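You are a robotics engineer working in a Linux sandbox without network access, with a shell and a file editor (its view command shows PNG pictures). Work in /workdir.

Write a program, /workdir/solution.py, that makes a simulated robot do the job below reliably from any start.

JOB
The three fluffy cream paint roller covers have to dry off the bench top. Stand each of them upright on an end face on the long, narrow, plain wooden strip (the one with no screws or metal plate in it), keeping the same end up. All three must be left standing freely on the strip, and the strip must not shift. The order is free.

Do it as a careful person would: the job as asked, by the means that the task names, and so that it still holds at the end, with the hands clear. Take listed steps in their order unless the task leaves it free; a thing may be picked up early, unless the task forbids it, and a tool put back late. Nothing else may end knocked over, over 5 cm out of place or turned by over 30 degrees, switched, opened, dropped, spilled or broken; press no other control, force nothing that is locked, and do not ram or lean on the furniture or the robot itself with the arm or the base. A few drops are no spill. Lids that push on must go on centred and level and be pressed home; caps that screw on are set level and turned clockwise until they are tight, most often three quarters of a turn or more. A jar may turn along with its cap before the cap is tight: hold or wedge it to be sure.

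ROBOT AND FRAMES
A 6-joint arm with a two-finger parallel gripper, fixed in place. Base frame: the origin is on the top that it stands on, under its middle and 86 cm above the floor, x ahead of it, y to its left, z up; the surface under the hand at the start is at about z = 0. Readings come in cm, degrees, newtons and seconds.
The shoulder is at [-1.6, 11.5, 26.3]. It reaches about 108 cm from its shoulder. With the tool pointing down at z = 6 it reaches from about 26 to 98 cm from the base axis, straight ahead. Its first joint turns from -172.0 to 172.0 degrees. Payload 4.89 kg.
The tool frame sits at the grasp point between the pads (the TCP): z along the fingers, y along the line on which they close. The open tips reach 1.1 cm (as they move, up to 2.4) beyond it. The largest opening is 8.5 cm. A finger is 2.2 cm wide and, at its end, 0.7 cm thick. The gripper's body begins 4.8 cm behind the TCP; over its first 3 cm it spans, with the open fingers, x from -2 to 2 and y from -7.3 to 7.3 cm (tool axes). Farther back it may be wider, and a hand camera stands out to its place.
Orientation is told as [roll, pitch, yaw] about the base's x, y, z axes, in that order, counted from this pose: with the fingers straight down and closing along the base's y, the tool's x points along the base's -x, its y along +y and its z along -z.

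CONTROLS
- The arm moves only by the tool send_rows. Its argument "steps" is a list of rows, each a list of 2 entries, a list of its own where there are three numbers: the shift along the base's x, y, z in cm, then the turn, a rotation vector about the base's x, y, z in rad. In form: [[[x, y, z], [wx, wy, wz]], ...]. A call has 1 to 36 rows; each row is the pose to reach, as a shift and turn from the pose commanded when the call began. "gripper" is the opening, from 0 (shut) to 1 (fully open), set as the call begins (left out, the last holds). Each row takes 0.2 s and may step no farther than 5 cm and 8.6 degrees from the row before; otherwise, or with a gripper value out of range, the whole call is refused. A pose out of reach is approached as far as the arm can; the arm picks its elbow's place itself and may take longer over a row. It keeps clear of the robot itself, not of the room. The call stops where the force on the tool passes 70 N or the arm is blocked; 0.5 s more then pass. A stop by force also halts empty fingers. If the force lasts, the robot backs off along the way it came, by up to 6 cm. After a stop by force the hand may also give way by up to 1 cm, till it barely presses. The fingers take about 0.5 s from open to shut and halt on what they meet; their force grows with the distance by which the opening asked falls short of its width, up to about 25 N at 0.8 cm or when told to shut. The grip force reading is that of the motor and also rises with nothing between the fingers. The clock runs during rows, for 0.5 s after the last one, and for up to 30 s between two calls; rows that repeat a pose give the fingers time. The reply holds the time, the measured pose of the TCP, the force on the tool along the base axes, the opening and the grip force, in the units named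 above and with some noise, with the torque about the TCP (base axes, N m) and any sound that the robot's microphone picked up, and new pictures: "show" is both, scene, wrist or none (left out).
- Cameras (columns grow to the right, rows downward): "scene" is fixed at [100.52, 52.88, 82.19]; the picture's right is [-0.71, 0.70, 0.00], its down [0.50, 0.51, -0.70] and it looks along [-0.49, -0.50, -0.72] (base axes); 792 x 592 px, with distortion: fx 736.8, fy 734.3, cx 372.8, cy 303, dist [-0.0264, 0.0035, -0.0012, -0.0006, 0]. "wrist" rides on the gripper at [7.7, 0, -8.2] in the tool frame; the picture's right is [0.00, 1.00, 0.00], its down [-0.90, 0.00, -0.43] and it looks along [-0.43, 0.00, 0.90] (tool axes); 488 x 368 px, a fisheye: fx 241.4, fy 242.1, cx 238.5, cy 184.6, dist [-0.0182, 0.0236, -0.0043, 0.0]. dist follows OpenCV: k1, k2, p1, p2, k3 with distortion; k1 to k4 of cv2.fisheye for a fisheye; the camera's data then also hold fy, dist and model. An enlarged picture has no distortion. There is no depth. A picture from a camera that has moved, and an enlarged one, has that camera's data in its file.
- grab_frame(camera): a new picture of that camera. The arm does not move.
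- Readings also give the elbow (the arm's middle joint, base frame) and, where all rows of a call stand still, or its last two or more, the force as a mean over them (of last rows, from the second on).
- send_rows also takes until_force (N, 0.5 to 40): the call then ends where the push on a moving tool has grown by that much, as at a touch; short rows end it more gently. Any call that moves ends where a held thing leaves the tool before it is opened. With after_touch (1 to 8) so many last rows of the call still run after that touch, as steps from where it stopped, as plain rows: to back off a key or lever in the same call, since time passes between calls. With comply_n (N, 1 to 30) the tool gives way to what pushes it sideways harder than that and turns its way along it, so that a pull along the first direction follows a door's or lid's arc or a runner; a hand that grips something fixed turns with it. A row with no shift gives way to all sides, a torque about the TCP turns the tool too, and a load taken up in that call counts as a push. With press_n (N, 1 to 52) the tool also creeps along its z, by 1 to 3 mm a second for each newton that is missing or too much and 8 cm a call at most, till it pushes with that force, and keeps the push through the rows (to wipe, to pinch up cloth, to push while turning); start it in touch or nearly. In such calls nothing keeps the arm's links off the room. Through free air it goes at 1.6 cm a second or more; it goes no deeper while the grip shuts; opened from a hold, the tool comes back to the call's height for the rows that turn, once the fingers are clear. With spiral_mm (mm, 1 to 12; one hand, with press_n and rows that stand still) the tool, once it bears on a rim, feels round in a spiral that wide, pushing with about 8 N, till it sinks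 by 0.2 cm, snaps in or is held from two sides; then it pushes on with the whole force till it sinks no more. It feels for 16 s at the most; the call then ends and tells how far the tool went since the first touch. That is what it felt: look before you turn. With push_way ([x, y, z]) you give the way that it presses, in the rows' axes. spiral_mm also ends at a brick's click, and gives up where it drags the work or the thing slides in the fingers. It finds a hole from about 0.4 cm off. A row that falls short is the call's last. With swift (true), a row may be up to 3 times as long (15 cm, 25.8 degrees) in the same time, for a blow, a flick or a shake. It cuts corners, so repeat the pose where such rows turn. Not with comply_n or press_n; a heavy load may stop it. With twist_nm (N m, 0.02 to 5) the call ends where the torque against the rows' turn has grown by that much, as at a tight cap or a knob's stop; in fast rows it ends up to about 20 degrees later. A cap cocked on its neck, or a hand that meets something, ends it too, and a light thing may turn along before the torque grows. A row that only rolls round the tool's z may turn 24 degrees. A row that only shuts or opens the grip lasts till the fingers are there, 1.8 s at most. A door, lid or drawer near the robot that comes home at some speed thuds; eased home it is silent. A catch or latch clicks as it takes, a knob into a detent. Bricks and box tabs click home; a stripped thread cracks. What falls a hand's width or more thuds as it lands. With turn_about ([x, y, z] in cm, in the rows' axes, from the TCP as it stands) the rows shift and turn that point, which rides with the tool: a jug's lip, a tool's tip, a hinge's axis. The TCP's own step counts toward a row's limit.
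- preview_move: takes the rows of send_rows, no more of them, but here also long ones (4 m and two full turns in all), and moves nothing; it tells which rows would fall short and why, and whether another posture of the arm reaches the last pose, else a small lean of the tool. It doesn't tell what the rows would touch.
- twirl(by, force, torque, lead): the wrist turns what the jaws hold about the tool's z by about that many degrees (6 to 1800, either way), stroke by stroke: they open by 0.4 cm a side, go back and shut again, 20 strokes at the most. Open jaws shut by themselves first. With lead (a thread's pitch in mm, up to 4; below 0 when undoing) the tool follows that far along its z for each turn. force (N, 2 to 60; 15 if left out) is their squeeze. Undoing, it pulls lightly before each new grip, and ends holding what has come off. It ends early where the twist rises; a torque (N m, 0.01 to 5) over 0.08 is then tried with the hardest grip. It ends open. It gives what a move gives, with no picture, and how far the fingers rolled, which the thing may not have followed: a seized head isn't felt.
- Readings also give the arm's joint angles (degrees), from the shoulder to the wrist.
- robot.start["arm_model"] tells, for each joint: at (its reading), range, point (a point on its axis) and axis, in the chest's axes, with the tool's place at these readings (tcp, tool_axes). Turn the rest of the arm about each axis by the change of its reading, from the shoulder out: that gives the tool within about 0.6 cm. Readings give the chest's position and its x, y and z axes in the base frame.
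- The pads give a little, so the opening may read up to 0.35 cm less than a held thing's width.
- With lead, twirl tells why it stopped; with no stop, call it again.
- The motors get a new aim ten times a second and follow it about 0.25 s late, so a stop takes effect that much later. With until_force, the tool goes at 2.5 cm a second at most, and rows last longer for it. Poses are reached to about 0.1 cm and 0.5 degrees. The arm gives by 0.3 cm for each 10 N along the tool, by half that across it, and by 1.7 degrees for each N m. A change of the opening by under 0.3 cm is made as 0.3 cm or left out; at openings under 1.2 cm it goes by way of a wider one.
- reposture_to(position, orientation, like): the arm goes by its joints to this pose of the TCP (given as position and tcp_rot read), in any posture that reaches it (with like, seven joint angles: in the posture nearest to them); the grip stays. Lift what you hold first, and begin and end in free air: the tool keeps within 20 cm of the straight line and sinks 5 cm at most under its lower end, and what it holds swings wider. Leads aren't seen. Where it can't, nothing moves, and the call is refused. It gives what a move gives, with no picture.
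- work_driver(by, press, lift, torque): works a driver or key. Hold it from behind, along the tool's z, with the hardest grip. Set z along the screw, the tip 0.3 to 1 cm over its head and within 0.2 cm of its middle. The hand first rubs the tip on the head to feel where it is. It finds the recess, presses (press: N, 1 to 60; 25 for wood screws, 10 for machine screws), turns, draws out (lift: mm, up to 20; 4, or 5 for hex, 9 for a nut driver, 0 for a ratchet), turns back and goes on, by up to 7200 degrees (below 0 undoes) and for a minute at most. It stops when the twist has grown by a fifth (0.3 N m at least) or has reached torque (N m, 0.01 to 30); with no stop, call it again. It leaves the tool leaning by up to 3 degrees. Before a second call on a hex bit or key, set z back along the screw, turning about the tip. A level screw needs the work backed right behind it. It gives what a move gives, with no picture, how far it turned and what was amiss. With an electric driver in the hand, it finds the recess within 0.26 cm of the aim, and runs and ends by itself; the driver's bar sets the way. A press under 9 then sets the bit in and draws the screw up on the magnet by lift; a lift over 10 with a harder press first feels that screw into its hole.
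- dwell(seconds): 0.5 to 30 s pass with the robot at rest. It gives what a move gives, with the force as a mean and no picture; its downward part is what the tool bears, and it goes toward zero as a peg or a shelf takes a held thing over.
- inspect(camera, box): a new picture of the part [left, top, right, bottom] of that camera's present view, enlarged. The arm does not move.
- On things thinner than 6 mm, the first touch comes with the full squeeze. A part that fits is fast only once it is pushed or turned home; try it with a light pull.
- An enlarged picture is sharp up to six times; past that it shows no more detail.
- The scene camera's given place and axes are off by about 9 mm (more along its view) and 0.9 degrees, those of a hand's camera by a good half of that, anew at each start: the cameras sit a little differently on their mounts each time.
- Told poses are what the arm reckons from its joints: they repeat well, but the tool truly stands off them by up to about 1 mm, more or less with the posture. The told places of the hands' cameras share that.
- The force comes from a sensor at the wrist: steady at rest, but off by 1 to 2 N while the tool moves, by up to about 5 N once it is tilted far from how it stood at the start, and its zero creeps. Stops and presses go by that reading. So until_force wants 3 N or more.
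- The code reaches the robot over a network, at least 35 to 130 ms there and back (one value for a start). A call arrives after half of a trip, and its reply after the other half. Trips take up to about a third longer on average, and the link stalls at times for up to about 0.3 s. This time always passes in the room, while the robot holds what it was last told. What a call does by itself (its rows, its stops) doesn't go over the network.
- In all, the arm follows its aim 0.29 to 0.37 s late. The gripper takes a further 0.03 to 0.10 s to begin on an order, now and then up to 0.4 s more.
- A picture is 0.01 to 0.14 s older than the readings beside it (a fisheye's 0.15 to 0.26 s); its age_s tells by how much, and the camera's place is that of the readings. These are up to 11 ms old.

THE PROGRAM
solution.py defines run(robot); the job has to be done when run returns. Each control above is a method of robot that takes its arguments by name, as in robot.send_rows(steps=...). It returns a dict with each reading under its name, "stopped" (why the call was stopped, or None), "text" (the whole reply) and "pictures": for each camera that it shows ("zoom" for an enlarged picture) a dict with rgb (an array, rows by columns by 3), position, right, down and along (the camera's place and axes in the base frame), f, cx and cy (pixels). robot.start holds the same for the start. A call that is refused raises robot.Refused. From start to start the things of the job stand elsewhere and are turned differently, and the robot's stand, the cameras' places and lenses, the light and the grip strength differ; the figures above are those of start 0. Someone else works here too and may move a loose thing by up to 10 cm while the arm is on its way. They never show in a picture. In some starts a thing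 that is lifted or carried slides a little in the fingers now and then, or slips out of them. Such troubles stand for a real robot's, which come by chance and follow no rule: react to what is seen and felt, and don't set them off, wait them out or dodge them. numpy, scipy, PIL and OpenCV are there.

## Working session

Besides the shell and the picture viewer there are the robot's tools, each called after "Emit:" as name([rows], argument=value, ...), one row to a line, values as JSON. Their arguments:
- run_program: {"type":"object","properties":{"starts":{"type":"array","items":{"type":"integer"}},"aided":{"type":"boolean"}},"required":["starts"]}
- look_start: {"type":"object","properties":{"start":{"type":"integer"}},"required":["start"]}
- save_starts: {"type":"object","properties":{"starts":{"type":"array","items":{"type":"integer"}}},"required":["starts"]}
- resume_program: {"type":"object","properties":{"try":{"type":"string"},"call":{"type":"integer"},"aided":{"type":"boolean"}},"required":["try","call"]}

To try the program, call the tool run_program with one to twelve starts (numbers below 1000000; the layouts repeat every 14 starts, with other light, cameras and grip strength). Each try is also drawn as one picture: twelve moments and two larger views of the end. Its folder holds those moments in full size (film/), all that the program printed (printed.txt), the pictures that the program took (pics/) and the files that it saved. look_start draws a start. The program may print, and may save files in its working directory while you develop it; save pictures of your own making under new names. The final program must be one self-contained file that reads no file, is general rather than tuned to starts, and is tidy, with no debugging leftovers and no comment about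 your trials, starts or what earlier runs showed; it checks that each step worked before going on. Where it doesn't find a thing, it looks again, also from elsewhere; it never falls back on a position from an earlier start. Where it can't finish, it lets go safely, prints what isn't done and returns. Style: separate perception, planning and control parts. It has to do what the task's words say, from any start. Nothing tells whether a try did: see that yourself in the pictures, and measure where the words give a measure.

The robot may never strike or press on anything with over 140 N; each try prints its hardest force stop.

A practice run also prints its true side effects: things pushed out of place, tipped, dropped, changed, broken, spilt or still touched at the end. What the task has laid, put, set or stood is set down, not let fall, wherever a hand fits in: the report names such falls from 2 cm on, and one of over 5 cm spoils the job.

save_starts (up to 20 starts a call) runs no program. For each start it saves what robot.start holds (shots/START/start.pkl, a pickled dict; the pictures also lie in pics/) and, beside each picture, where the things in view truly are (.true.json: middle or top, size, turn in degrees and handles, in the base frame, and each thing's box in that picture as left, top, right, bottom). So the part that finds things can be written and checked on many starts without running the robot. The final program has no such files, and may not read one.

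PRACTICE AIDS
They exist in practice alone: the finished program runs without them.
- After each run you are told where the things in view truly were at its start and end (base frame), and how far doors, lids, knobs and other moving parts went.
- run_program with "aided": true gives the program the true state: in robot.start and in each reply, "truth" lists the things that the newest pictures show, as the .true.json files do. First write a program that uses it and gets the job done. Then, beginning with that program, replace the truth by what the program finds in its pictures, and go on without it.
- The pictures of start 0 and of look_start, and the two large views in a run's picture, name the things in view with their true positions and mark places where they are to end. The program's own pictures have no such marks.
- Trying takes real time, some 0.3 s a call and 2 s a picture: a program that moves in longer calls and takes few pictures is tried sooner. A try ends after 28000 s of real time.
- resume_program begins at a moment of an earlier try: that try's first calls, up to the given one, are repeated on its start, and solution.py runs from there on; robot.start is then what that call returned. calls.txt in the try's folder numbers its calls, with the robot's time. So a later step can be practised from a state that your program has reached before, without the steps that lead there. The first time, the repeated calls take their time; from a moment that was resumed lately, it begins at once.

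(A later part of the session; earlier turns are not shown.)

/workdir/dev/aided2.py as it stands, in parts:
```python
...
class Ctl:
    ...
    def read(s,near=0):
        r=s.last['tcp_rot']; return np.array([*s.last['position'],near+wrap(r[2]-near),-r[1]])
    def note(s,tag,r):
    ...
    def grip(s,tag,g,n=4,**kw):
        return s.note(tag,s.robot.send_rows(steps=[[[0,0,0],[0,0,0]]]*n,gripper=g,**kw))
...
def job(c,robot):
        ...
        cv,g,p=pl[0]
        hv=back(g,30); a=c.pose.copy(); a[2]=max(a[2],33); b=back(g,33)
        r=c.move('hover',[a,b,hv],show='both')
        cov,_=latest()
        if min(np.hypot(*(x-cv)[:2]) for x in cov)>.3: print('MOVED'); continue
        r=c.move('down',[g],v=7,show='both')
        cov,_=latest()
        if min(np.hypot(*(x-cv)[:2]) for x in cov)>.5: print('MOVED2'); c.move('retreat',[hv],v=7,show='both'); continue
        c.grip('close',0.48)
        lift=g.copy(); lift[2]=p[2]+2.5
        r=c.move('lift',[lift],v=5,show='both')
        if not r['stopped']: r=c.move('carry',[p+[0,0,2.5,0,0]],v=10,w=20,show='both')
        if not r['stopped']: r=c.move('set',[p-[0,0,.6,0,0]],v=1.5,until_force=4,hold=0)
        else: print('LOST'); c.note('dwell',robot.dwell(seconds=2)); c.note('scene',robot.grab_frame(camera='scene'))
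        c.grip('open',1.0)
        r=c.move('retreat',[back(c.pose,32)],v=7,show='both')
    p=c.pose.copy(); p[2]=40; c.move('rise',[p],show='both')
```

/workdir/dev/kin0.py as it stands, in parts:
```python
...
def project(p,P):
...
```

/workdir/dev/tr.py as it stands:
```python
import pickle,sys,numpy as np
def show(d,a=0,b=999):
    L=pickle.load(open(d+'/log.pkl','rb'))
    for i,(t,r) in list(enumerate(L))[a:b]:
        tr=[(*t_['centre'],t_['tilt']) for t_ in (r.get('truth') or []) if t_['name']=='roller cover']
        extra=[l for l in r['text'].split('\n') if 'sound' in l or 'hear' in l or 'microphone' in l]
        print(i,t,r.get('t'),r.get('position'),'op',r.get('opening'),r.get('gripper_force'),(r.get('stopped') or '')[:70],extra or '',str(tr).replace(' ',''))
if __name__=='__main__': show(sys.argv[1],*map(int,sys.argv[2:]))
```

```bash
cd /workdir; python3 - <<'E'
import pickle,glob
d=sorted(glob.glob('/workdir/runs/*'))[-1]
L=pickle.load(open(d+'/log.pkl','rb'))
for i,(t,r) in enumerate(L):
    if t.startswith('close'): print('\n',t,end=' ')
    if i>3: print((round(r['t']-L[i-1][1]['t'],1),r['opening'],r['gripper_force']),'STOP' if r['stopped'] else '',end='')
print(); print([(t['centre'],t['tilt']) for t in L[-1][1]['truth'] if t['name']=='roller cover'])
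E
```

```text
 close0.48 (1.2, 4.12, 5.7) (1.0, 4.12, 5.2) (1.1, 4.12, 5.3) (1.1, 4.12, 5.0) (1.0, 4.12, 4.9) (1.1, 4.12, 4.5) (1.7, 8.53, 0.0) 
 close0.48 (1.4, 3.59, 16.4) (1.0, 4.16, 3.9) (1.1, 4.16, 4.0) (1.1, 4.16, 4.5) (1.0, 4.16, 4.1) (1.1, 4.16, 4.2) (1.3, 8.53, 0.0) 
 close0.48 (1.1, 4.24, 4.6) (1.1, 4.24, 4.5) (1.1, 4.24, 4.1) (1.0, 4.24, 4.2) (1.1, 4.24, 4.4) (1.0, 4.24, 4.6) (2.0, 8.53, 0.0) 
 close0.36 (1.9, 3.36, 11.7) (1.1, 3.36, 12.0) (1.1, 3.36, 11.9) (1.0, 3.36, 11.2) (1.1, 3.36, 12.4) (1.0, 3.36, 12.4) (2.0, 8.53, 0.1) 
 close0.36 (2.1, 3.36, 12.1) (1.0, 3.36, 12.4) (1.1, 3.36, 12.0) (1.0, 3.36, 12.1) (1.1, 3.36, 12.2) (1.1, 3.36, 12.2) (1.9, 8.53, 0.1) 
 close0.36 (1.2, 3.32, 15.5) (1.0, 3.32, 11.7) (1.1, 3.32, 12.1) (1.0, 3.32, 12.2) (1.1, 3.32, 12.0) (1.0, 3.32, 12.4) (2.0, 8.53, 0.0) 
 close0.25 (1.8, 2.79, 34.2) (1.1, 2.79, 32.8) (1.0, 2.79, 32.7) (1.1, 2.79, 32.2) (1.1, 2.79, 32.2) (1.0, 2.79, 33.0) (2.0, 8.53, 0.1) 
 close0.25 (2.0, 2.92, 24.0) (1.1, 2.79, 32.7) (1.1, 2.79, 32.5) (1.0, 2.75, 32.0) (1.1, 2.75, 32.1) (1.0, 2.75, 32.2) (2.0, 8.48, 0.2) 
 close0.25 (1.5, 2.88, 25.6) (1.1, 2.75, 33.3) (1.1, 2.75, 32.9) (1.0, 2.75, 32.6) (1.1, 2.75, 32.7) (1.0, 2.75, 32.8) (2.0, 8.53, 0.0) 
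 close0.00 (2.0, 2.75, 34.9) (1.1, 2.75, 34.6) (1.0, 2.75, 34.6) (1.1, 2.75, 34.9) (1.0, 2.75, 34.2) (1.1, 2.75, 34.6) (2.0, 8.53, 0.0) 
 close0.00 (2.0, 2.79, 35.2) (1.0, 2.75, 34.7) (1.1, 2.75, 35.1) (1.1, 2.75, 34.4) (1.0, 2.75, 35.2) (1.1, 2.75, 34.8) (1.9, 8.53, 0.0) 
 close0.00 (1.8, 2.79, 35.5) (1.1, 2.75, 35.5) (1.1, 2.75, 36.1) (1.0, 2.75, 36.3) (1.1, 2.75, 35.6) (1.0, 2.75, 35.0) (2.0, 8.48, 0.1) 
[([110.4, -0.1, 11.5], 0), ([84.7, 5.9, 11.5], 0), ([30.1, 9.7, 11.5], 0)]
```

```bash
cd /workdir/dev; python3 - <<'E'
s=open('aided2.py').read()
s=s.replace("c.grip('close',0.48)","c.grip('close',0.0,n=1); c.note('settle',robot.dwell(seconds=1))")
open('../solution.py','w').write(s); open('aided3.py','w').write(s)
E
cat > summ.py <<'E'
import pickle,glob,sys
for d in sorted(glob.glob('/workdir/runs/%s*'%sys.argv[1])):
    L=pickle.load(open(d+'/log.pkl','rb'))
    print(d[-7:],'set z',[r['position'][2] for t,r in L if t in('set',)],[(i,t,r['t'],r['stopped'][:40]) for i,(t,r) in enumerate(L) if r.get('stopped') and t!='set'], [(r['opening'],r['gripper_force']) for t,r in L if t=='lift'],'MOVED' in open(d+'/trace.txt').read())
E
```

```text
(no output)
```

Emit:
run_program(starts=[1,5,12,14,15,16,17,18], aided=true)

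```text
start 1: the program ran to its end; ended at 91 s after 32 calls; force stops 0; side effects: none; picture: runs/006_start1/film.png
truly, at the start (base frame, cm): roller cover middle [44.1, -7.8, 11.5], turned -12.0 degrees; filler strip middle [56.1, 4.8, 1.0], turned 175.0 degrees; roller cover middle [66.7, -6.4, 11.5], turned 177.0 degrees; roller cover middle [99.9, 3.9, 11.5], turned -93.0 degrees
truly, at the end (base frame, cm): roller cover middle [48.2, 5.4, 13.5], turned -6.0 degrees; filler strip middle [56.1, 4.8, 1.0], turned 175.0 degrees; roller cover middle [64.1, 4.1, 13.5], turned 178.0 degrees; roller cover middle [77.9, 3.0, 13.5], turned -102.0 degrees; wall cleat first screw middle [47.0, 22.3, 5.4], slid to 0.0 (shut 0.0, open 1.6); wall cleat second screw middle [56.0, 22.3, 5.4], slid to 0.0 (shut 0.0, open 1.6); wall cleat third screw middle [65.0, 22.3, 5.4], slid to 0.0 (shut 0.0, open 1.6); old blocking second screw middle [32.0, 20.3, 3.9], slid to 1.65 (shut 0.0, open 1.6); wall cleat middle [56.0, 22.3, 1.9], turned 0.0 degrees
truly, parts that move: wall cleat second screw slides from 0 (shut) to 16 (open) mm: 0 at the start, 0 to 0 on the way, 0 at the end; wall cleat first screw slides from 0 (shut) to 16 (open) mm: 0 at the start, 0 to 0 on the way, 0 at the end; wall cleat third screw slides from 0 (shut) to 16 (open) mm: 0 at the start, 0 to 0 on the way, 0 at the end; old blocking second screw slides from 0 (shut) to 16 (open) mm: 16.5 at the start, 16.5 to 16.5 on the way, 16.5 at the end; old blocking first screw slides from 0 (shut) to 16 (open) mm: 16.5 at the start, 16.5 to 16.5 on the way, 16.5 at the end

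start 5: the program ran to its end; ended at 95 s after 32 calls; force stops 0; side effects: none; picture: runs/006_start5/film.png
truly, at the start (base frame, cm): roller cover middle [107.5, -0.9, 11.5], turned 80.0 degrees; filler strip middle [61.1, -8.7, 1.0], turned -178.0 degrees; roller cover middle [82.9, 3.4, 11.5], turned 93.0 degrees; roller cover middle [39.1, 3.8, 11.5], turned -14.0 degrees
truly, at the end (base frame, cm): roller cover middle [83.2, -8.0, 13.5], turned 66.0 degrees; filler strip middle [61.1, -8.7, 1.0], turned -178.0 degrees; roller cover middle [52.9, -9.1, 13.5], turned 153.0 degrees; roller cover middle [39.1, -9.4, 13.5], turned -20.0 degrees; drawer front middle [51.2, -25.0, 1.0], turned 180.0 degrees
truly, parts that move: wall cleat third screw slides from 0 (shut) to 16 (open) mm: 0 at the start, 0 to 0 on the way, 0 at the end; wall cleat second screw slides from 0 (shut) to 16 (open) mm: 0 at the start, 0 to 0 on the way, 0 at the end; wall cleat first screw slides from 0 (shut) to 16 (open) mm: 0 at the start, 0 to 0 on the way, 0 at the end; old blocking second screw slides from 0 (shut) to 16 (open) mm: 16.5 at the start, 16.5 to 16.5 on the way, 16.5 at the end; old blocking first screw slides from 0 (shut) to 16 (open) mm: 16.5 at the start, 16.5 to 16.5 on the way, 16.5 at the end; moisture meter measure button slides from 0 (shut) to 4 (open) mm: -0 at the start, -0 to -0 on the way, -0 at the end

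start 12: the program ran to its end; ended at 95 s after 32 calls; force stops 0; side effects: none; picture: runs/006_start12/film.png
truly, at the start (base frame, cm): roller cover middle [110.4, -0.1, 11.5], turned -32.0 degrees; filler strip middle [71.9, -9.8, 1.0], turned 179.0 degrees; roller cover middle [84.7, 5.9, 11.5], turned -67.0 degrees; roller cover middle [30.9, 10.1, 11.5], turned 112.0 degrees
truly, at the end (base frame, cm): roller cover middle [93.9, -10.3, 13.5], turned -47.0 degrees; filler strip middle [71.9, -9.8, 1.0], turned 179.0 degrees; roller cover middle [79.9, -9.8, 13.5], turned -72.0 degrees; roller cover middle [49.8, -9.3, 13.5], turned 86.0 degrees; wall cleat third screw middle [61.5, -27.0, 5.4], slid to 0.0 (shut 0.0, open 1.6); drawer front middle [43.5, -25.0, 1.0], turned 180.0 degrees; wall cleat second screw middle [70.5, -27.0, 5.4], slid to 0.0 (shut 0.0, open 1.6)
truly, parts that move: wall cleat second screw slides from 0 (shut) to 16 (open) mm: 0 at the start, 0 to 0 on the way, 0 at the end; wall cleat first screw slides from 0 (shut) to 16 (open) mm: 0 at the start, 0 to 0 on the way, 0 at the end; wall cleat third screw slides from 0 (shut) to 16 (open) mm: 0 at the start, 0 to 0 on the way, 0 at the end; old blocking second screw slides from 0 (shut) to 16 (open) mm: 16.5 at the start, 16.5 to 16.5 on the way, 16.5 at the end; old blocking first screw slides from 0 (shut) to 16 (open) mm: 16.5 at the start, 16.5 to 16.5 on the way, 16.5 at the end

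start 14: the program ran to its end; ended at 70 s after 24 calls; force stops 0; side effects: roller cover sl1 tipped; roller cover sl2 tipped; roller cover sl1 on the floor; picture: runs/006_start14/film.png
truly, at the start (base frame, cm): roller cover middle [55.3, -7.6, 11.5], turned -77.0 degrees; filler strip middle [54.2, 8.1, 1.0], turned 180.0 degrees; roller cover middle [69.0, -5.0, 11.5], turned -108.0 degrees; roller cover middle [90.8, 4.2, 11.5], turned -143.0 degrees; wall cleat third screw middle [60.5, 27.0, 5.4], slid to 0.0 (shut 0.0, open 1.6); wall cleat second screw middle [51.5, 27.0, 5.4], slid to 0.0 (shut 0.0, open 1.6); wall cleat middle [51.5, 27.0, 1.9], turned 0.0 degrees; wall cleat first screw middle [42.5, 27.0, 5.4], slid to 0.0 (shut 0.0, open 1.6); drawer front middle [78.5, 25.0, 1.0], turned 0.0 degrees; old blocking second screw middle [27.5, 25.0, 3.9], slid to 1.65 (shut 0.0, open 1.6)
truly, at the end (base frame, cm): roller cover middle [27.2, -39.4, -83.0], turned -39.0 degrees; filler strip middle [54.1, 10.1, 1.0], turned -177.0 degrees; roller cover middle [52.5, -0.4, 3.0], turned -64.0 degrees; roller cover middle [75.8, 11.6, 13.5], turned -143.0 degrees; wall cleat third screw middle [60.5, 27.0, 5.4], slid to 0.0 (shut 0.0, open 1.6); wall cleat second screw middle [51.5, 27.0, 5.4], slid to 0.0 (shut 0.0, open 1.6)
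truly, parts that move: wall cleat third screw slides from 0 (shut) to 16 (open) mm: 0 at the start, 0 to 0 on the way, 0 at the end; wall cleat second screw slides from 0 (shut) to 16 (open) mm: 0 at the start, 0 to 0 on the way, 0 at the end; wall cleat first screw slides from 0 (shut) to 16 (open) mm: 0 at the start, 0 to 0 on the way, 0 at the end; old blocking second screw slides from 0 (shut) to 16 (open) mm: 16.5 at the start, 16.5 to 16.5 on the way, 16.5 at the end

start 15: the program ran to its end; ended at 90 s after 32 calls; force stops 0; side effects: none; picture: runs/006_start15/film.png
truly, at the start (base frame, cm): roller cover middle [44.1, -7.8, 11.5], turned -12.0 degrees; filler strip middle [56.1, 4.8, 1.0], turned 175.0 degrees; roller cover middle [66.7, -6.4, 11.5], turned 177.0 degrees; roller cover middle [99.9, 3.9, 11.5], turned -93.0 degrees
truly, at the end (base frame, cm): roller cover middle [47.9, 5.5, 13.5], turned -6.0 degrees; filler strip middle [56.1, 4.8, 1.0], turned 175.0 degrees; roller cover middle [64.1, 4.1, 13.5], turned 178.0 degrees; roller cover middle [77.9, 3.1, 13.5], turned -101.0 degrees; wall cleat first screw middle [47.0, 22.3, 5.4], slid to 0.0 (shut 0.0, open 1.6); wall cleat second screw middle [56.0, 22.3, 5.4], slid to 0.0 (shut 0.0, open 1.6); wall cleat third screw middle [65.0, 22.3, 5.4], slid to 0.0 (shut 0.0, open 1.6); old blocking second screw middle [32.0, 20.3, 3.9], slid to 1.65 (shut 0.0, open 1.6); wall cleat middle [56.0, 22.3, 1.9], turned 0.0 degrees
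truly, parts that move: wall cleat second screw slides from 0 (shut) to 16 (open) mm: 0 at the start, 0 to 0 on the way, 0 at the end; wall cleat first screw slides from 0 (shut) to 16 (open) mm: 0 at the start, 0 to 0 on the way, 0 at the end; wall cleat third screw slides from 0 (shut) to 16 (open) mm: 0 at the start, 0 to 0 on the way, 0 at the end; old blocking second screw slides from 0 (shut) to 16 (open) mm: 16.5 at the start, 16.5 to 16.5 on the way, 16.5 at the end; old blocking first screw slides from 0 (shut) to 16 (open) mm: 16.5 at the start, 16.5 to 16.5 on the way, 16.5 at the end

start 16: the program ran to its end; ended at 91 s after 32 calls; force stops 0; side effects: none; picture: runs/006_start16/film.png
truly, at the start (base frame, cm): roller cover middle [50.3, -6.9, 11.5], turned -23.0 degrees; filler strip middle [57.8, 9.2, 1.0], turned 2.0 degrees; roller cover middle [76.7, -7.3, 11.5], turned -169.0 degrees; roller cover middle [92.2, -8.2, 11.5], turned 45.0 degrees; wall cleat second screw middle [55.8, 27.0, 5.4], slid to 0.0 (shut 0.0, open 1.6); wall cleat first screw middle [46.8, 27.0, 5.4], slid to 0.0 (shut 0.0, open 1.6); wall cleat third screw middle [64.8, 27.0, 5.4], slid to 0.0 (shut 0.0, open 1.6); wall cleat middle [55.8, 27.0, 1.9], turned 0.0 degrees; old blocking second screw middle [31.8, 25.0, 3.9], slid to 1.65 (shut 0.0, open 1.6)
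truly, at the end (base frame, cm): roller cover middle [49.7, 8.9, 13.5], turned -12.0 degrees; filler strip middle [57.8, 9.2, 1.0], turned 2.0 degrees; roller cover middle [72.8, 9.6, 13.5], turned -161.0 degrees; roller cover middle [79.8, 10.0, 13.5], turned 53.0 degrees; wall cleat first screw middle [46.8, 27.0, 5.4], slid to 0.0 (shut 0.0, open 1.6); wall cleat third screw middle [64.8, 27.0, 5.4], slid to 0.0 (shut 0.0, open 1.6); wall cleat middle [55.8, 27.0, 1.9], turned 0.0 degrees; old blocking second screw middle [31.8, 25.0, 3.9], slid to 1.65 (shut 0.0, open 1.6)
truly, parts that move: wall cleat second screw slides from 0 (shut) to 16 (open) mm: 0 at the start, 0 to 0 on the way, 0 at the end; wall cleat first screw slides from 0 (shut) to 16 (open) mm: 0 at the start, 0 to 0 on the way, 0 at the end; wall cleat third screw slides from 0 (shut) to 16 (open) mm: 0 at the start, 0 to 0 on the way, 0 at the end; old blocking second screw slides from 0 (shut) to 16 (open) mm: 16.5 at the start, 16.5 to 16.5 on the way, 16.5 at the end; laser level switch turns from -25 (shut) to 25 (open) degrees: -25 at the start, -25 to -25 on the way, -25 at the end; old blocking first screw slides from 0 (shut) to 16 (open) mm: 16.5 at the start, 16.5 to 16.5 on the way, 16.5 at the end

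start 17: the program ran to its end; ended at 99 s after 33 calls; force stops 0; side effects: roller cover sl1 tipped; picture: runs/006_start17/film.png
truly, at the start (base frame, cm): roller cover middle [104.5, -8.4, 11.5], turned -13.0 degrees; filler strip middle [65.4, -10.0, 1.0], turned 180.0 degrees; roller cover middle [50.3, 6.9, 11.5], turned 173.0 degrees; roller cover middle [31.8, 6.7, 11.5], turned 26.0 degrees
truly, at the end (base frame, cm): roller cover middle [89.7, -17.4, 3.0], turned -90.0 degrees; filler strip middle [65.2, -10.0, 1.0], turned 180.0 degrees; roller cover middle [50.1, -10.0, 13.5], turned 163.0 degrees; roller cover middle [87.3, -10.1, 13.5], turned -2.0 degrees; wall cleat first screw middle [78.4, -27.0, 5.4], slid to 0.0 (shut 0.0, open 1.6); old blocking second screw middle [93.4, -25.1, 3.9], slid to 1.65 (shut 0.0, open 1.6); wall cleat second screw middle [69.4, -27.0, 5.4], slid to 0.0 (shut 0.0, open 1.6); old blocking middle [98.4, -25.1, 1.9], turned -180.0 degrees
truly, parts that move: wall cleat second screw slides from 0 (shut) to 16 (open) mm: 0 at the start, 0 to 0 on the way, 0 at the end; wall cleat third screw slides from 0 (shut) to 16 (open) mm: 0 at the start, 0 to 0 on the way, 0 at the end; wall cleat first screw slides from 0 (shut) to 16 (open) mm: 0 at the start, 0 to 0 on the way, 0 at the end; old blocking second screw slides from 0 (shut) to 16 (open) mm: 16.5 at the start, 16.5 to 16.5 on the way, 16.5 at the end; old blocking first screw slides from 0 (shut) to 16 (open) mm: 16.5 at the start, 16.5 to 16.5 on the way, 16.5 at the end

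start 18: the program ran to its end; ended at 92 s after 32 calls; force stops 0; side effects: none; picture: runs/006_start18/film.png
truly, at the start (base frame, cm): roller cover middle [37.0, -8.8, 11.5], turned 89.0 degrees; filler strip middle [52.0, 10.0, 1.0], turned 0.0 degrees; roller cover middle [56.8, -2.1, 11.5], turned -76.0 degrees; roller cover middle [76.5, -8.6, 11.5], turned 82.0 degrees; wall cleat third screw middle [57.0, 27.0, 5.4], slid to 0.0 (shut 0.0, open 1.6); wall cleat second screw middle [48.0, 27.0, 5.4], slid to 0.0 (shut 0.0, open 1.6); wall cleat middle [48.0, 27.0, 1.9], turned 0.0 degrees; drawer front middle [75.0, 25.0, 1.0], turned 0.0 degrees; wall cleat first screw middle [39.0, 27.0, 5.4], slid to 0.0 (shut 0.0, open 1.6); screw gun direction switch middle [64.4, 55.1, 17.6], slid to -0.4 (shut -0.4, open 0.4)
truly, at the end (base frame, cm): roller cover middle [36.8, 10.1, 13.5], turned 105.0 degrees; filler strip middle [52.0, 10.0, 1.0], turned 0.0 degrees; roller cover middle [60.0, 10.0, 13.5], turned -73.0 degrees; roller cover middle [74.0, 10.0, 13.5], turned 90.0 degrees; wall cleat first screw middle [39.0, 27.0, 5.4], slid to 0.0 (shut 0.0, open 1.6); wall cleat second screw middle [48.0, 27.0, 5.4], slid to 0.0 (shut 0.0, open 1.6); old blocking second screw middle [24.0, 25.0, 3.9], slid to 1.65 (shut 0.0, open 1.6); wall cleat middle [48.0, 27.0, 1.9], turned 0.0 degrees; wall cleat third screw middle [57.0, 27.0, 5.4], slid to 0.0 (shut 0.0, open 1.6); old blocking middle [19.0, 25.0, 1.9], turned 0.0 degrees
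truly, parts that move: wall cleat third screw slides from 0 (shut) to 16 (open) mm: 0 at the start, 0 to 0 on the way, 0 at the end; wall cleat second screw slides from 0 (shut) to 16 (open) mm: 0 at the start, 0 to 0 on the way, 0 at the end; wall cleat first screw slides from 0 (shut) to 16 (open) mm: 0 at the start, 0 to 0 on the way, 0 at the end; screw gun direction switch slides from -4 (shut) to 4 (open) mm: -4 at the start, -4 to -4 on the way, -4 at the end; old blocking second screw slides from 0 (shut) to 16 (open) mm: 16.5 at the start, 16.5 to 16.5 on the way, 16.5 at the end; old blocking first screw slides from 0 (shut) to 16 (open) mm: 16.5 at the start, 16.5 to 16.5 on the way, 16.5 at the end
```

```bash
cd /workdir; python3 dev/summ.py 006
```

```text
_start1 set z [22.24, 22.1, 21.98] [] [(2.77, 40.4), (2.81, 40.1), (2.77, 40.8)] False
start12 set z [22.11, 22.24, 22.63] [] [(2.73, 34.5), (2.75, 34.8), (2.73, 34.0)] False
start14 set z [22.28, 24.33] [] [(2.91, 23.9), (2.89, 25.4)] True
start15 set z [22.2, 22.1, 22.14] [] [(2.81, 34.2), (2.81, 33.4), (2.81, 33.5)] False
start16 set z [22.2, 22.28, 22.16] [] [(3.0, 19.7), (3.0, 19.6), (3.04, 18.8)] False
start17 set z [22.12, 22.2, 22.35] [] [(2.8, 32.8), (2.83, 30.7), (2.83, 31.4)] False
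start18 set z [22.11, 22.28, 22.21] [] [(2.75, 30.0), (2.75, 30.7), (2.75, 30.4)] False
_start5 set z [22.21, 22.25, 22.31] [] [(2.75, 34.1), (2.75, 34.8), (2.75, 33.7)] False
```

```bash
cd /workdir; python3 dev/tr.py runs/006_start14 4 | cut -c1-190; echo; python3 dev/tr.py runs/006_start17 20 | cut -c1-190; echo; python3 dev/tr.py runs/006_start12 25 | cut -c1-190; grep -i -h -o "[^|]*\(thud\|sound\|click\)[^|]*" runs/006*/trace.txt | head
```

```text
4 survey 16.8 [54.25, 15.78, 40.0] op 8.53 0.1   [(55.3,-7.6,11.5,0),(69.0,-5.0,11.5,0),(90.8,4.2,11.5,0)]
5 hover 22.0 [90.79, 4.2, 29.99] op 8.53 0.0   []
6 down 25.2 [90.81, 4.18, 19.81] op 8.53 0.0   []
7 close 27.3 [90.88, 4.19, 20.29] op 2.96 25.1   []
8 settle 28.8 [90.87, 4.2, 20.29] op 2.96 23.9   []
9 lift 31.4 [90.73, 4.2, 23.84] op 2.91 23.9   []
10 carry 34.6 [76.17, 8.11, 24.28] op 2.91 23.5   []
11 set 37.4 [76.22, 8.09, 22.28] op 2.91 24.3 stopped in row 11: the force on the tool changed by as much as was ask  []
12 open 39.4 [76.22, 8.09, 22.27] op 8.53 0.0   []
13 retreat 42.4 [76.2, 8.07, 32.03] op 8.53 0.0   [(55.3,-7.6,11.5,0),(69.0,-5.0,11.5,0),(75.9,8.3,13.5,0)]
14 hover 45.5 [69.07, -5.03, 30.0] op 8.53 0.0   [(55.3,-7.6,11.5,0),(69.0,-5.0,11.5,0),(75.9,8.3,13.5,0)]
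15 down 48.7 [68.97, -5.0, 19.81] op 8.53 0.0   [(55.3,-7.6,11.5,0),(69.0,-5.0,11.5,0),(75.9,8.3,13.5,0)]
16 close 50.6 [68.99, -5.0, 20.14] op 2.99 24.4   [(55.3,-7.6,11.5,0),(69.0,-5.0,11.5,0),(75.9,8.3,13.5,0)]
17 settle 52.1 [69.0, -5.0, 20.15] op 2.91 24.8   [(55.3,-7.6,11.5,0),(69.0,-5.0,11.5,0),(75.9,8.3,13.5,0)]
18 lift 54.7 [68.94, -5.01, 23.93] op 2.89 25.4   [(55.3,-7.6,11.5,0),(68.8,-5.0,11.6,0),(75.9,8.3,13.5,0)]
19 carry 58.0 [62.22, 8.12, 24.32] op 2.91 23.9   [(55.3,-7.6,11.5,0),(64.2,6.7,11.8,12),(75.8,11.5,13.5,0)]
20 set 59.4 [62.24, 8.08, 24.33] op 2.91 24.3 stopped in row 4: the force on the tool changed by as much as was aske  [(55.3,-7.6,11.5,0),(64.2,6.7,11.8,12),(75.8,11.5,13.5,0)]
21 open 61.3 [62.2, 8.17, 24.3] op 8.53 0.0   [(53.5,-8.8,11.8,11),(58.5,0.1,10.6,40),(75.8,11.6,13.5,0)]
22 retreat 64.1 [62.28, 8.09, 32.04] op 8.53 0.0  ['heard: thud'] [(52.5,-0.4,3.0,90),(75.8,11.6,13.5,0)]
23 hover 67.2 [58.49, 0.06, 29.99] op 8.53 0.0   [(27.2,-39.4,-83.0,90),(52.5,-0.4,3.0,90),(75.8,11.6,13.5,0)]
24 rise 69.6 [58.51, 0.09, 39.99] op 8.53 0.0   [(27.2,-39.4,-83.0,90),(52.5,-0.4,3.0,90),(75.8,11.6,13.5,0)]

20 set 63.4 [50.19, -10.01, 22.2] op 2.83 30.8 stopped in row 11: the force on the tool changed by as much as was ask  [(88.7,-10.2,5.0,90),(50.0,-10.1,13.5,0),(31.8,6.7,11.5,0)]
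21 open 65.4 [50.19, -10.01, 22.19] op 8.51 0.0   [(88.7,-10.2,5.0,90),(50.1,-10.0,13.5,0),(31.8,6.7,11.5,0)]
22 retreat 68.5 [50.24, -10.03, 32.02] op 8.51 0.0   [(88.7,-10.2,5.0,90),(50.1,-10.0,13.5,0),(31.8,6.7,11.5,0)]
23 hover 72.2 [31.83, 6.74, 29.96] op 8.51 0.0   [(88.7,-10.2,5.0,90),(50.1,-10.0,13.5,0),(31.8,6.7,11.5,0)]
24 down 75.4 [31.75, 6.69, 19.81] op 8.51 0.1   [(88.7,-10.2,5.0,90),(50.1,-10.0,13.5,0),(31.8,6.7,11.5,0)]
25 close 77.2 [31.81, 6.62, 20.12] op 2.91 32.5   [(88.7,-10.2,5.0,90),(50.1,-10.0,13.5,0),(31.8,6.6,11.5,0)]
26 settle 78.8 [31.84, 6.59, 20.13] op 2.83 32.0   [(88.7,-10.2,5.0,90),(50.1,-10.0,13.5,0),(31.8,6.6,11.5,0)]
27 lift 81.4 [31.74, 6.77, 24.0] op 2.83 31.4   [(88.7,-10.2,5.0,90),(50.1,-10.0,13.5,0),(31.8,6.8,15.4,0)]
28 carry 87.7 [83.38, -8.88, 24.27] op 2.83 31.3   [(89.5,-13.0,5.0,90),(50.1,-10.0,13.5,0),(83.4,-8.9,15.7,1)]
29 carry 89.5 [87.16, -9.96, 24.3] op 2.83 31.7   [(89.7,-17.4,3.0,90),(50.1,-10.0,13.5,0),(87.2,-10.0,15.7,1)]
30 set 92.2 [87.17, -9.98, 22.35] op 2.83 31.4 stopped in row 11: the force on the tool changed by as much as was ask  [(89.7,-17.4,3.0,90),(50.1,-10.0,13.5,0),(87.2,-10.1,13.5,0)]
31 open 94.2 [87.17, -9.98, 22.32] op 8.51 0.0   [(89.7,-17.4,3.0,90),(50.1,-10.0,13.5,0),(87.3,-10.1,13.5,0)]
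32 retreat 97.2 [87.2, -9.99, 32.0] op 8.51 0.0   [(89.7,-17.4,3.0,90),(50.1,-10.0,13.5,0),(87.3,-10.1,13.5,0)]
33 rise 99.3 [87.25, -10.0, 40.0] op 8.51 0.1   [(89.7,-17.4,3.0,90),(50.1,-10.0,13.5,0),(87.3,-10.1,13.5,0)]

25 close 77.1 [30.94, 10.08, 20.07] op 2.75 35.2   [(93.9,-10.3,13.5,0),(79.9,-9.8,13.5,0),(30.9,10.0,11.5,0)]
26 settle 78.7 [30.96, 10.05, 20.06] op 2.75 34.4   [(93.9,-10.3,13.5,0),(79.9,-9.8,13.5,0),(30.9,10.0,11.5,0)]
27 lift 81.2 [30.81, 10.15, 24.03] op 2.73 34.0   [(93.9,-10.3,13.5,0),(79.9,-9.8,13.5,0),(30.7,10.1,15.5,0)]
28 carry 85.6 [49.91, -9.48, 24.29] op 2.75 33.7   []
29 set 88.1 [49.91, -9.38, 22.63] op 2.75 34.2 stopped in row 10: the force on the tool changed by as much as was ask  []
30 open 90.0 [49.96, -9.37, 22.63] op 8.53 0.0   []
31 retreat 93.0 [49.89, -9.37, 31.99] op 8.53 0.1   []
32 rise 95.1 [49.93, -9.36, 40.03] op 8.53 0.1   [(93.9,-10.3,13.5,0),(79.9,-9.8,13.5,0),(49.8,-9.3,13.5,0)]
```

View /workdir/runs/006_start14/film.png

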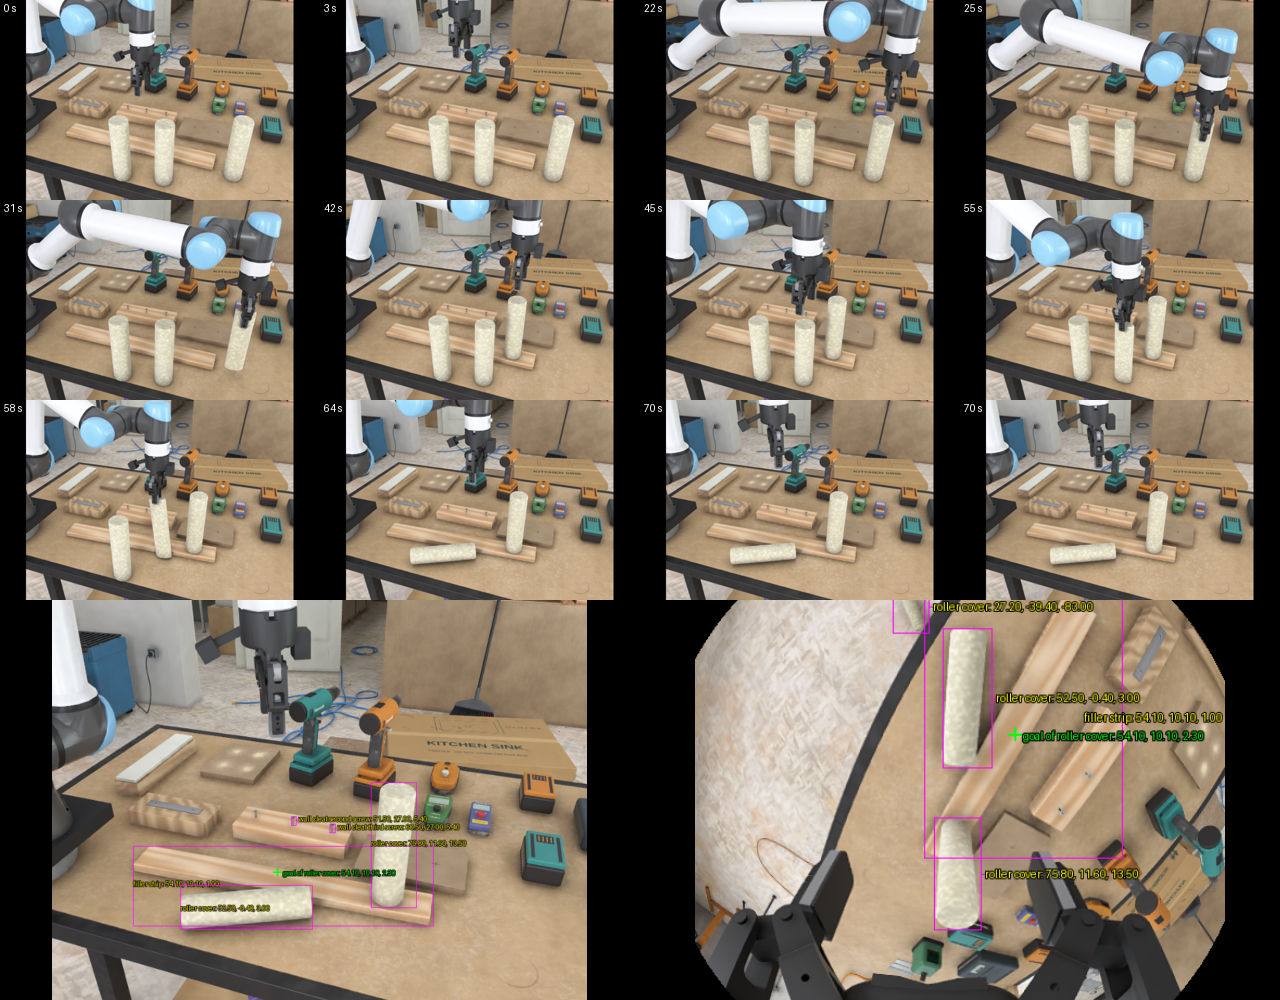

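```bash
cd /workdir; python3 dev/tr.py runs/006_start17 4 17 | cut -c1-190; python3 - <<'E'
import pickle,numpy as np,cv2
L=pickle.load(open(f'/workdir/runs/006_start17/log.pkl','rb'))
idx=[i for i,(t,r) in enumerate(L) if 'wrist' in r.get('pictures',{}) and 5<i<15]
ims=[cv2.putText(L[i][1]['pictures']['wrist']['rgb'].copy(),f'{i} {L[i][0]}',(10,30),0,1,(255,0,0),2) for i in idx][:4]
im2=[cv2.resize(L[i][1]['pictures']['scene']['rgb'],(488,368)) for i in idx][:4]
cv2.imwrite('m_b.png',cv2.resize(np.vstack([np.hstack(ims),np.hstack(im2)])[...,::-1],None,fx=.8,fy=.8,interpolation=cv2.INTER_AREA))
E
```

```text
4 survey 16.3 [65.43, -2.28, 40.03] op 8.51 0.0   [(104.5,-8.4,11.5,0),(50.3,6.9,11.5,0),(31.8,6.7,11.5,0)]
5 hover 21.9 [99.73, -7.99, 30.01] op 8.51 0.0   [(104.5,-8.4,11.5,0),(50.3,6.9,11.5,0),(31.8,6.7,11.5,0)]
6 down 25.2 [104.52, -8.48, 19.84] op 8.51 0.0   [(104.5,-8.4,11.5,0),(50.3,6.9,11.5,0),(31.8,6.7,11.5,0)]
7 close 27.6 [104.5, -8.47, 20.21] op 2.8 32.3   [(104.6,-8.6,11.5,1),(50.3,6.9,11.5,0),(31.8,6.7,11.5,0)]
8 settle 29.2 [104.48, -8.45, 20.2] op 2.8 33.3   [(104.6,-8.5,11.5,1),(50.3,6.9,11.5,0),(31.8,6.7,11.5,0)]
9 lift 31.7 [104.54, -8.43, 23.88] op 2.8 32.8   [(104.6,-8.5,15.2,1),(50.3,6.9,11.5,0),(31.8,6.7,11.5,0)]
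10 carry 35.1 [87.48, -9.98, 24.35] op 2.8 31.9   [(92.4,-10.0,13.1,30),(50.3,6.9,11.5,0),(31.8,6.7,11.5,0)]
11 set 38.0 [87.36, -10.0, 22.12] op 2.8 31.4 stopped in row 11: the force on the tool changed by as much as was ask  [(92.8,-10.1,11.1,33),(50.3,6.9,11.5,0),(31.8,6.7,11.5,0)]
12 open 40.4 [87.35, -10.0, 22.11] op 8.51 0.1   [(88.7,-10.2,5.0,90),(50.3,6.9,11.5,0),(31.8,6.7,11.5,0)]
13 retreat 43.5 [82.74, -10.02, 31.98] op 8.51 0.0   [(88.7,-10.2,5.0,90),(50.3,6.9,11.5,0),(31.8,6.7,11.5,0)]
14 hover 48.1 [50.25, 6.87, 30.0] op 8.51 0.1   [(88.7,-10.2,5.0,90),(50.3,6.9,11.5,0),(31.8,6.7,11.5,0)]
15 down 51.3 [50.37, 6.94, 19.82] op 8.51 0.0   [(88.7,-10.2,5.0,90),(50.3,6.9,11.5,0),(31.8,6.7,11.5,0)]
16 close 53.1 [50.39, 6.91, 20.2] op 2.91 32.2   [(88.7,-10.2,5.0,90),(50.3,6.8,11.5,0),(31.8,6.7,11.5,0)]
```

View /workdir/m_b.png

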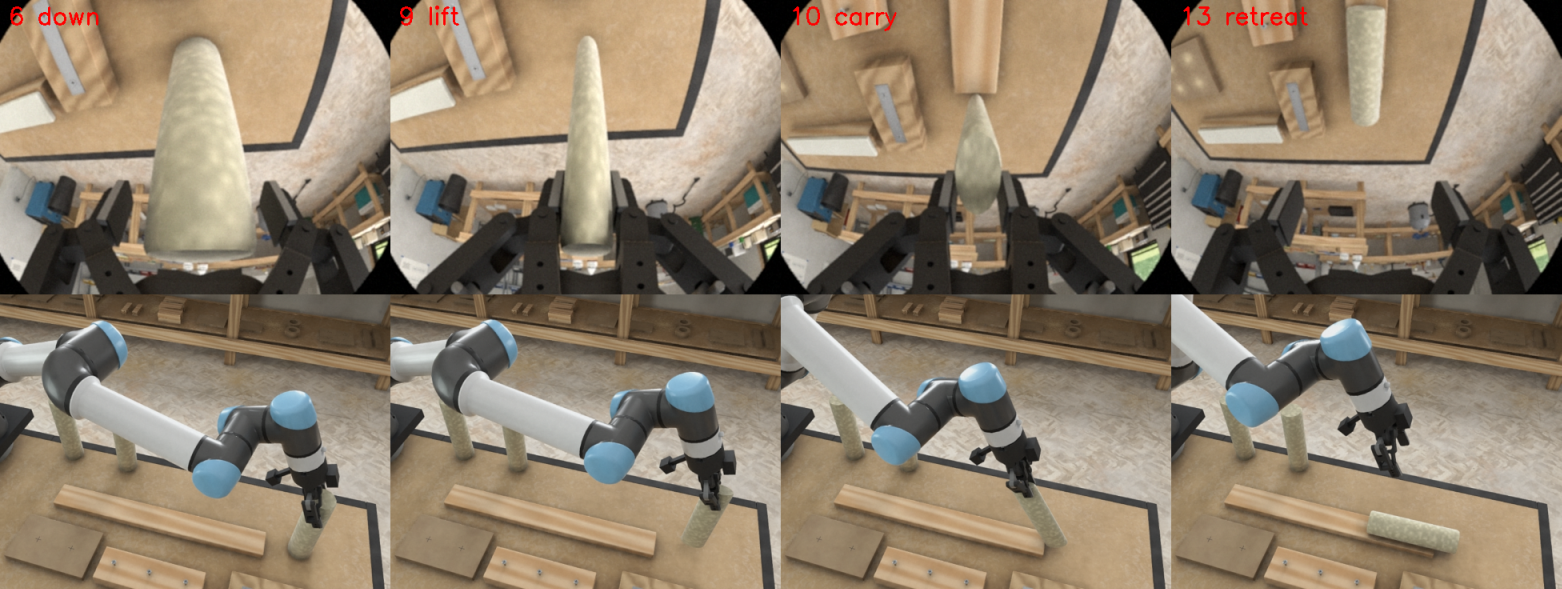

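```bash
cd /workdir/dev; cat > col.py <<'E'
import pickle,glob,json,numpy as np,cv2
from kin0 import project
np.set_printoptions(precision=3,suppress=True,linewidth=200)
def feats(rgb):
    L=np.log(cv2.GaussianBlur(rgb.astype(np.float32),(0,0),1.0)+4)
    return np.dstack([L[...,0]-L[...,1],L[...,1]-L[...,2],L[...,1]])
def samp(p,F,P):
    uv,_=project(p,P); uv=np.round(uv).astype(int); h,w=F.shape[:2]
    ok=(uv[:,0]>=0)&(uv[:,0]<w)&(uv[:,1]>=0)&(uv[:,1]<(h if h>400 else 225))
    return F[uv[ok,1],uv[ok,0]]
rng=np.random.default_rng(0)
for d in sorted(glob.glob('../runs/00[46]*'))[::2]:
    L=pickle.load(open(d+'/log.pkl','rb'))
    tr=L[0][1]['truth']; cov=[t['centre'] for t in tr if t['name']=='roller cover']; st=[t for t in tr if t['name']=='filler strip'][0]
    a=np.radians(st['yaw']); e=np.array([np.cos(a),np.sin(a),0]); n=np.array([-e[1],e[0],0]); c=np.array(st['centre'])
    if (np.mean(cov,0)-c)@n<0: n=-n
    for cam,i in(('scene',0),('wrist',2)):
        p=L[i][1]['pictures'][cam]; F=feats(p['rgb']); u=rng.uniform(-1,1,(600,3))
        C=np.vstack([samp(p,F,np.array(k)+u*[.5,.5,9]) for k in cov])
        S=samp(p,F,c+[0,0,1]+u[:,:1]*27*e+u[:,1:2]*1.5*n)
        B=samp(p,F,c-[0,0,1]+u[:,:1]*30*e+(9+2*u[:,1:2])*n)
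        b=np.median(B,0)
        print(d[-7:],cam,'bench',b,'| cover-b',np.median(C,0)-b,np.std(C,0),'| strip-b',np.median(S,0)-b)
E
python3 col.py
python3 - <<'E'
import pickle,numpy as np,cv2,sys
sys.path.insert(0,'/workdir/dev')
rows=[]
for d,i,cam in(('004_start7',0,'scene'),('004_start9',0,'scene'),('004_start10',2,'wrist'),('004_start9',5,'wrist')):
    p=pickle.load(open(f'/workdir/runs/{d}/log.pkl','rb'))[i][1]['pictures'][cam]; rgb=p['rgb']
    L=np.log(cv2.GaussianBlur(rgb.astype(np.float32),(0,0),1.0)+4); a=L[...,0]-L[...,1]; b=L[...,1]-L[...,2]
    g=lambda x,lo,hi:np.dstack([np.clip((x-lo)/(hi-lo)*255,0,255).astype(np.uint8)]*3)
    rows.append(np.hstack([cv2.resize(x,(440,330),interpolation=cv2.INTER_AREA) for x in(rgb,g(a,-.1,.35),g(b,-.05,.5),g(.3*b-.7*a,-.15,.12))]))
cv2.imwrite('/workdir/m_a.png',np.vstack(rows)[...,::-1])
E
```

```text
_start1 scene bench [0.146 0.246 4.906] | cover-b [-0.113 -0.082  0.091] [0.013 0.015 0.08 ] | strip-b [ 0.004 -0.035  0.175]
_start1 wrist bench [0.139 0.243 4.962] | cover-b [-0.107 -0.082  0.058] [0.015 0.017 0.107] | strip-b [-0.    -0.036  0.169]
start11 scene bench [0.133 0.214 5.06 ] | cover-b [-0.112 -0.088  0.163] [0.008 0.016 0.07 ] | strip-b [ 0.02  -0.001  0.069]
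start11 wrist bench [0.123 0.221 5.184] | cover-b [-0.092 -0.033 -0.112] [0.021 0.027 0.13 ] | strip-b [ 0.013 -0.011  0.083]
start13 scene bench [0.162 0.221 5.049] | cover-b [-0.118 -0.093  0.327] [0.003 0.006 0.049] | strip-b [-0.006 -0.034  0.144]
start13 wrist bench [0.169 0.23  4.925] | cover-b [-0.102 -0.079  0.037] [0.02  0.031 0.132] | strip-b [ 0.008 -0.022  0.132]
start20 scene bench [0.114 0.233 5.15 ] | cover-b [-0.118 -0.105  0.286] [0.003 0.013 0.043] | strip-b [ 0.002 -0.025  0.118]
start20 wrist bench [0.135 0.261 5.083] | cover-b [-0.115 -0.094  0.17 ] [0.007 0.019 0.053] | strip-b [ 0.008 -0.027  0.126]
_start4 scene bench [0.156 0.27  5.146] | cover-b [-0.09  -0.041 -0.033] [0.016 0.016 0.059] | strip-b [ 0.014 -0.014  0.114]
_start4 wrist bench [0.167 0.277 4.909] | cover-b [-0.105 -0.072  0.007] [0.012 0.021 0.097] | strip-b [ 0.001 -0.034  0.182]
_start7 scene bench [0.108 0.202 4.87 ] | cover-b [-0.107 -0.061  0.104] [0.014 0.017 0.102] | strip-b [ 0.015 -0.007  0.114]
_start7 wrist bench [0.049 0.155 5.183] | cover-b [-0.109 -0.078  0.047] [0.013 0.014 0.117] | strip-b [ 0.008 -0.021  0.12 ]
_start1 scene bench [0.146 0.245 4.912] | cover-b [-0.113 -0.082  0.087] [0.013 0.015 0.078] | strip-b [ 0.006 -0.032  0.166]
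_start1 wrist bench [0.139 0.242 4.96 ] | cover-b [-0.108 -0.082  0.06 ] [0.015 0.017 0.108] | strip-b [ 0.002 -0.034  0.167]
start14 scene bench [0.191 0.262 4.838] | cover-b [-0.132 -0.122  0.331] [0.006 0.01  0.037] | strip-b [-0.017 -0.05   0.156]
start14 wrist bench [0.135 0.212 5.075] | cover-b [-0.096 -0.064 -0.026] [0.016 0.019 0.11 ] | strip-b [ 0.003 -0.027  0.149]
start16 scene bench [0.142 0.25  4.89 ] | cover-b [-0.113 -0.097  0.234] [0.005 0.012 0.056] | strip-b [ 0.004 -0.029  0.125]
start16 wrist bench [0.112 0.227 5.034] | cover-b [-0.089 -0.032 -0.117] [0.023 0.029 0.103] | strip-b [ 0.013 -0.02   0.106]
start18 scene bench [0.106 0.198 5.164] | cover-b [-0.114 -0.09   0.293] [0.005 0.011 0.062] | strip-b [-0.009 -0.035  0.147]
start18 wrist bench [0.152 0.222 5.222] | cover-b [-0.097 -0.051 -0.03 ] [0.015 0.021 0.09 ] | strip-b [-0.008 -0.022  0.177]
```

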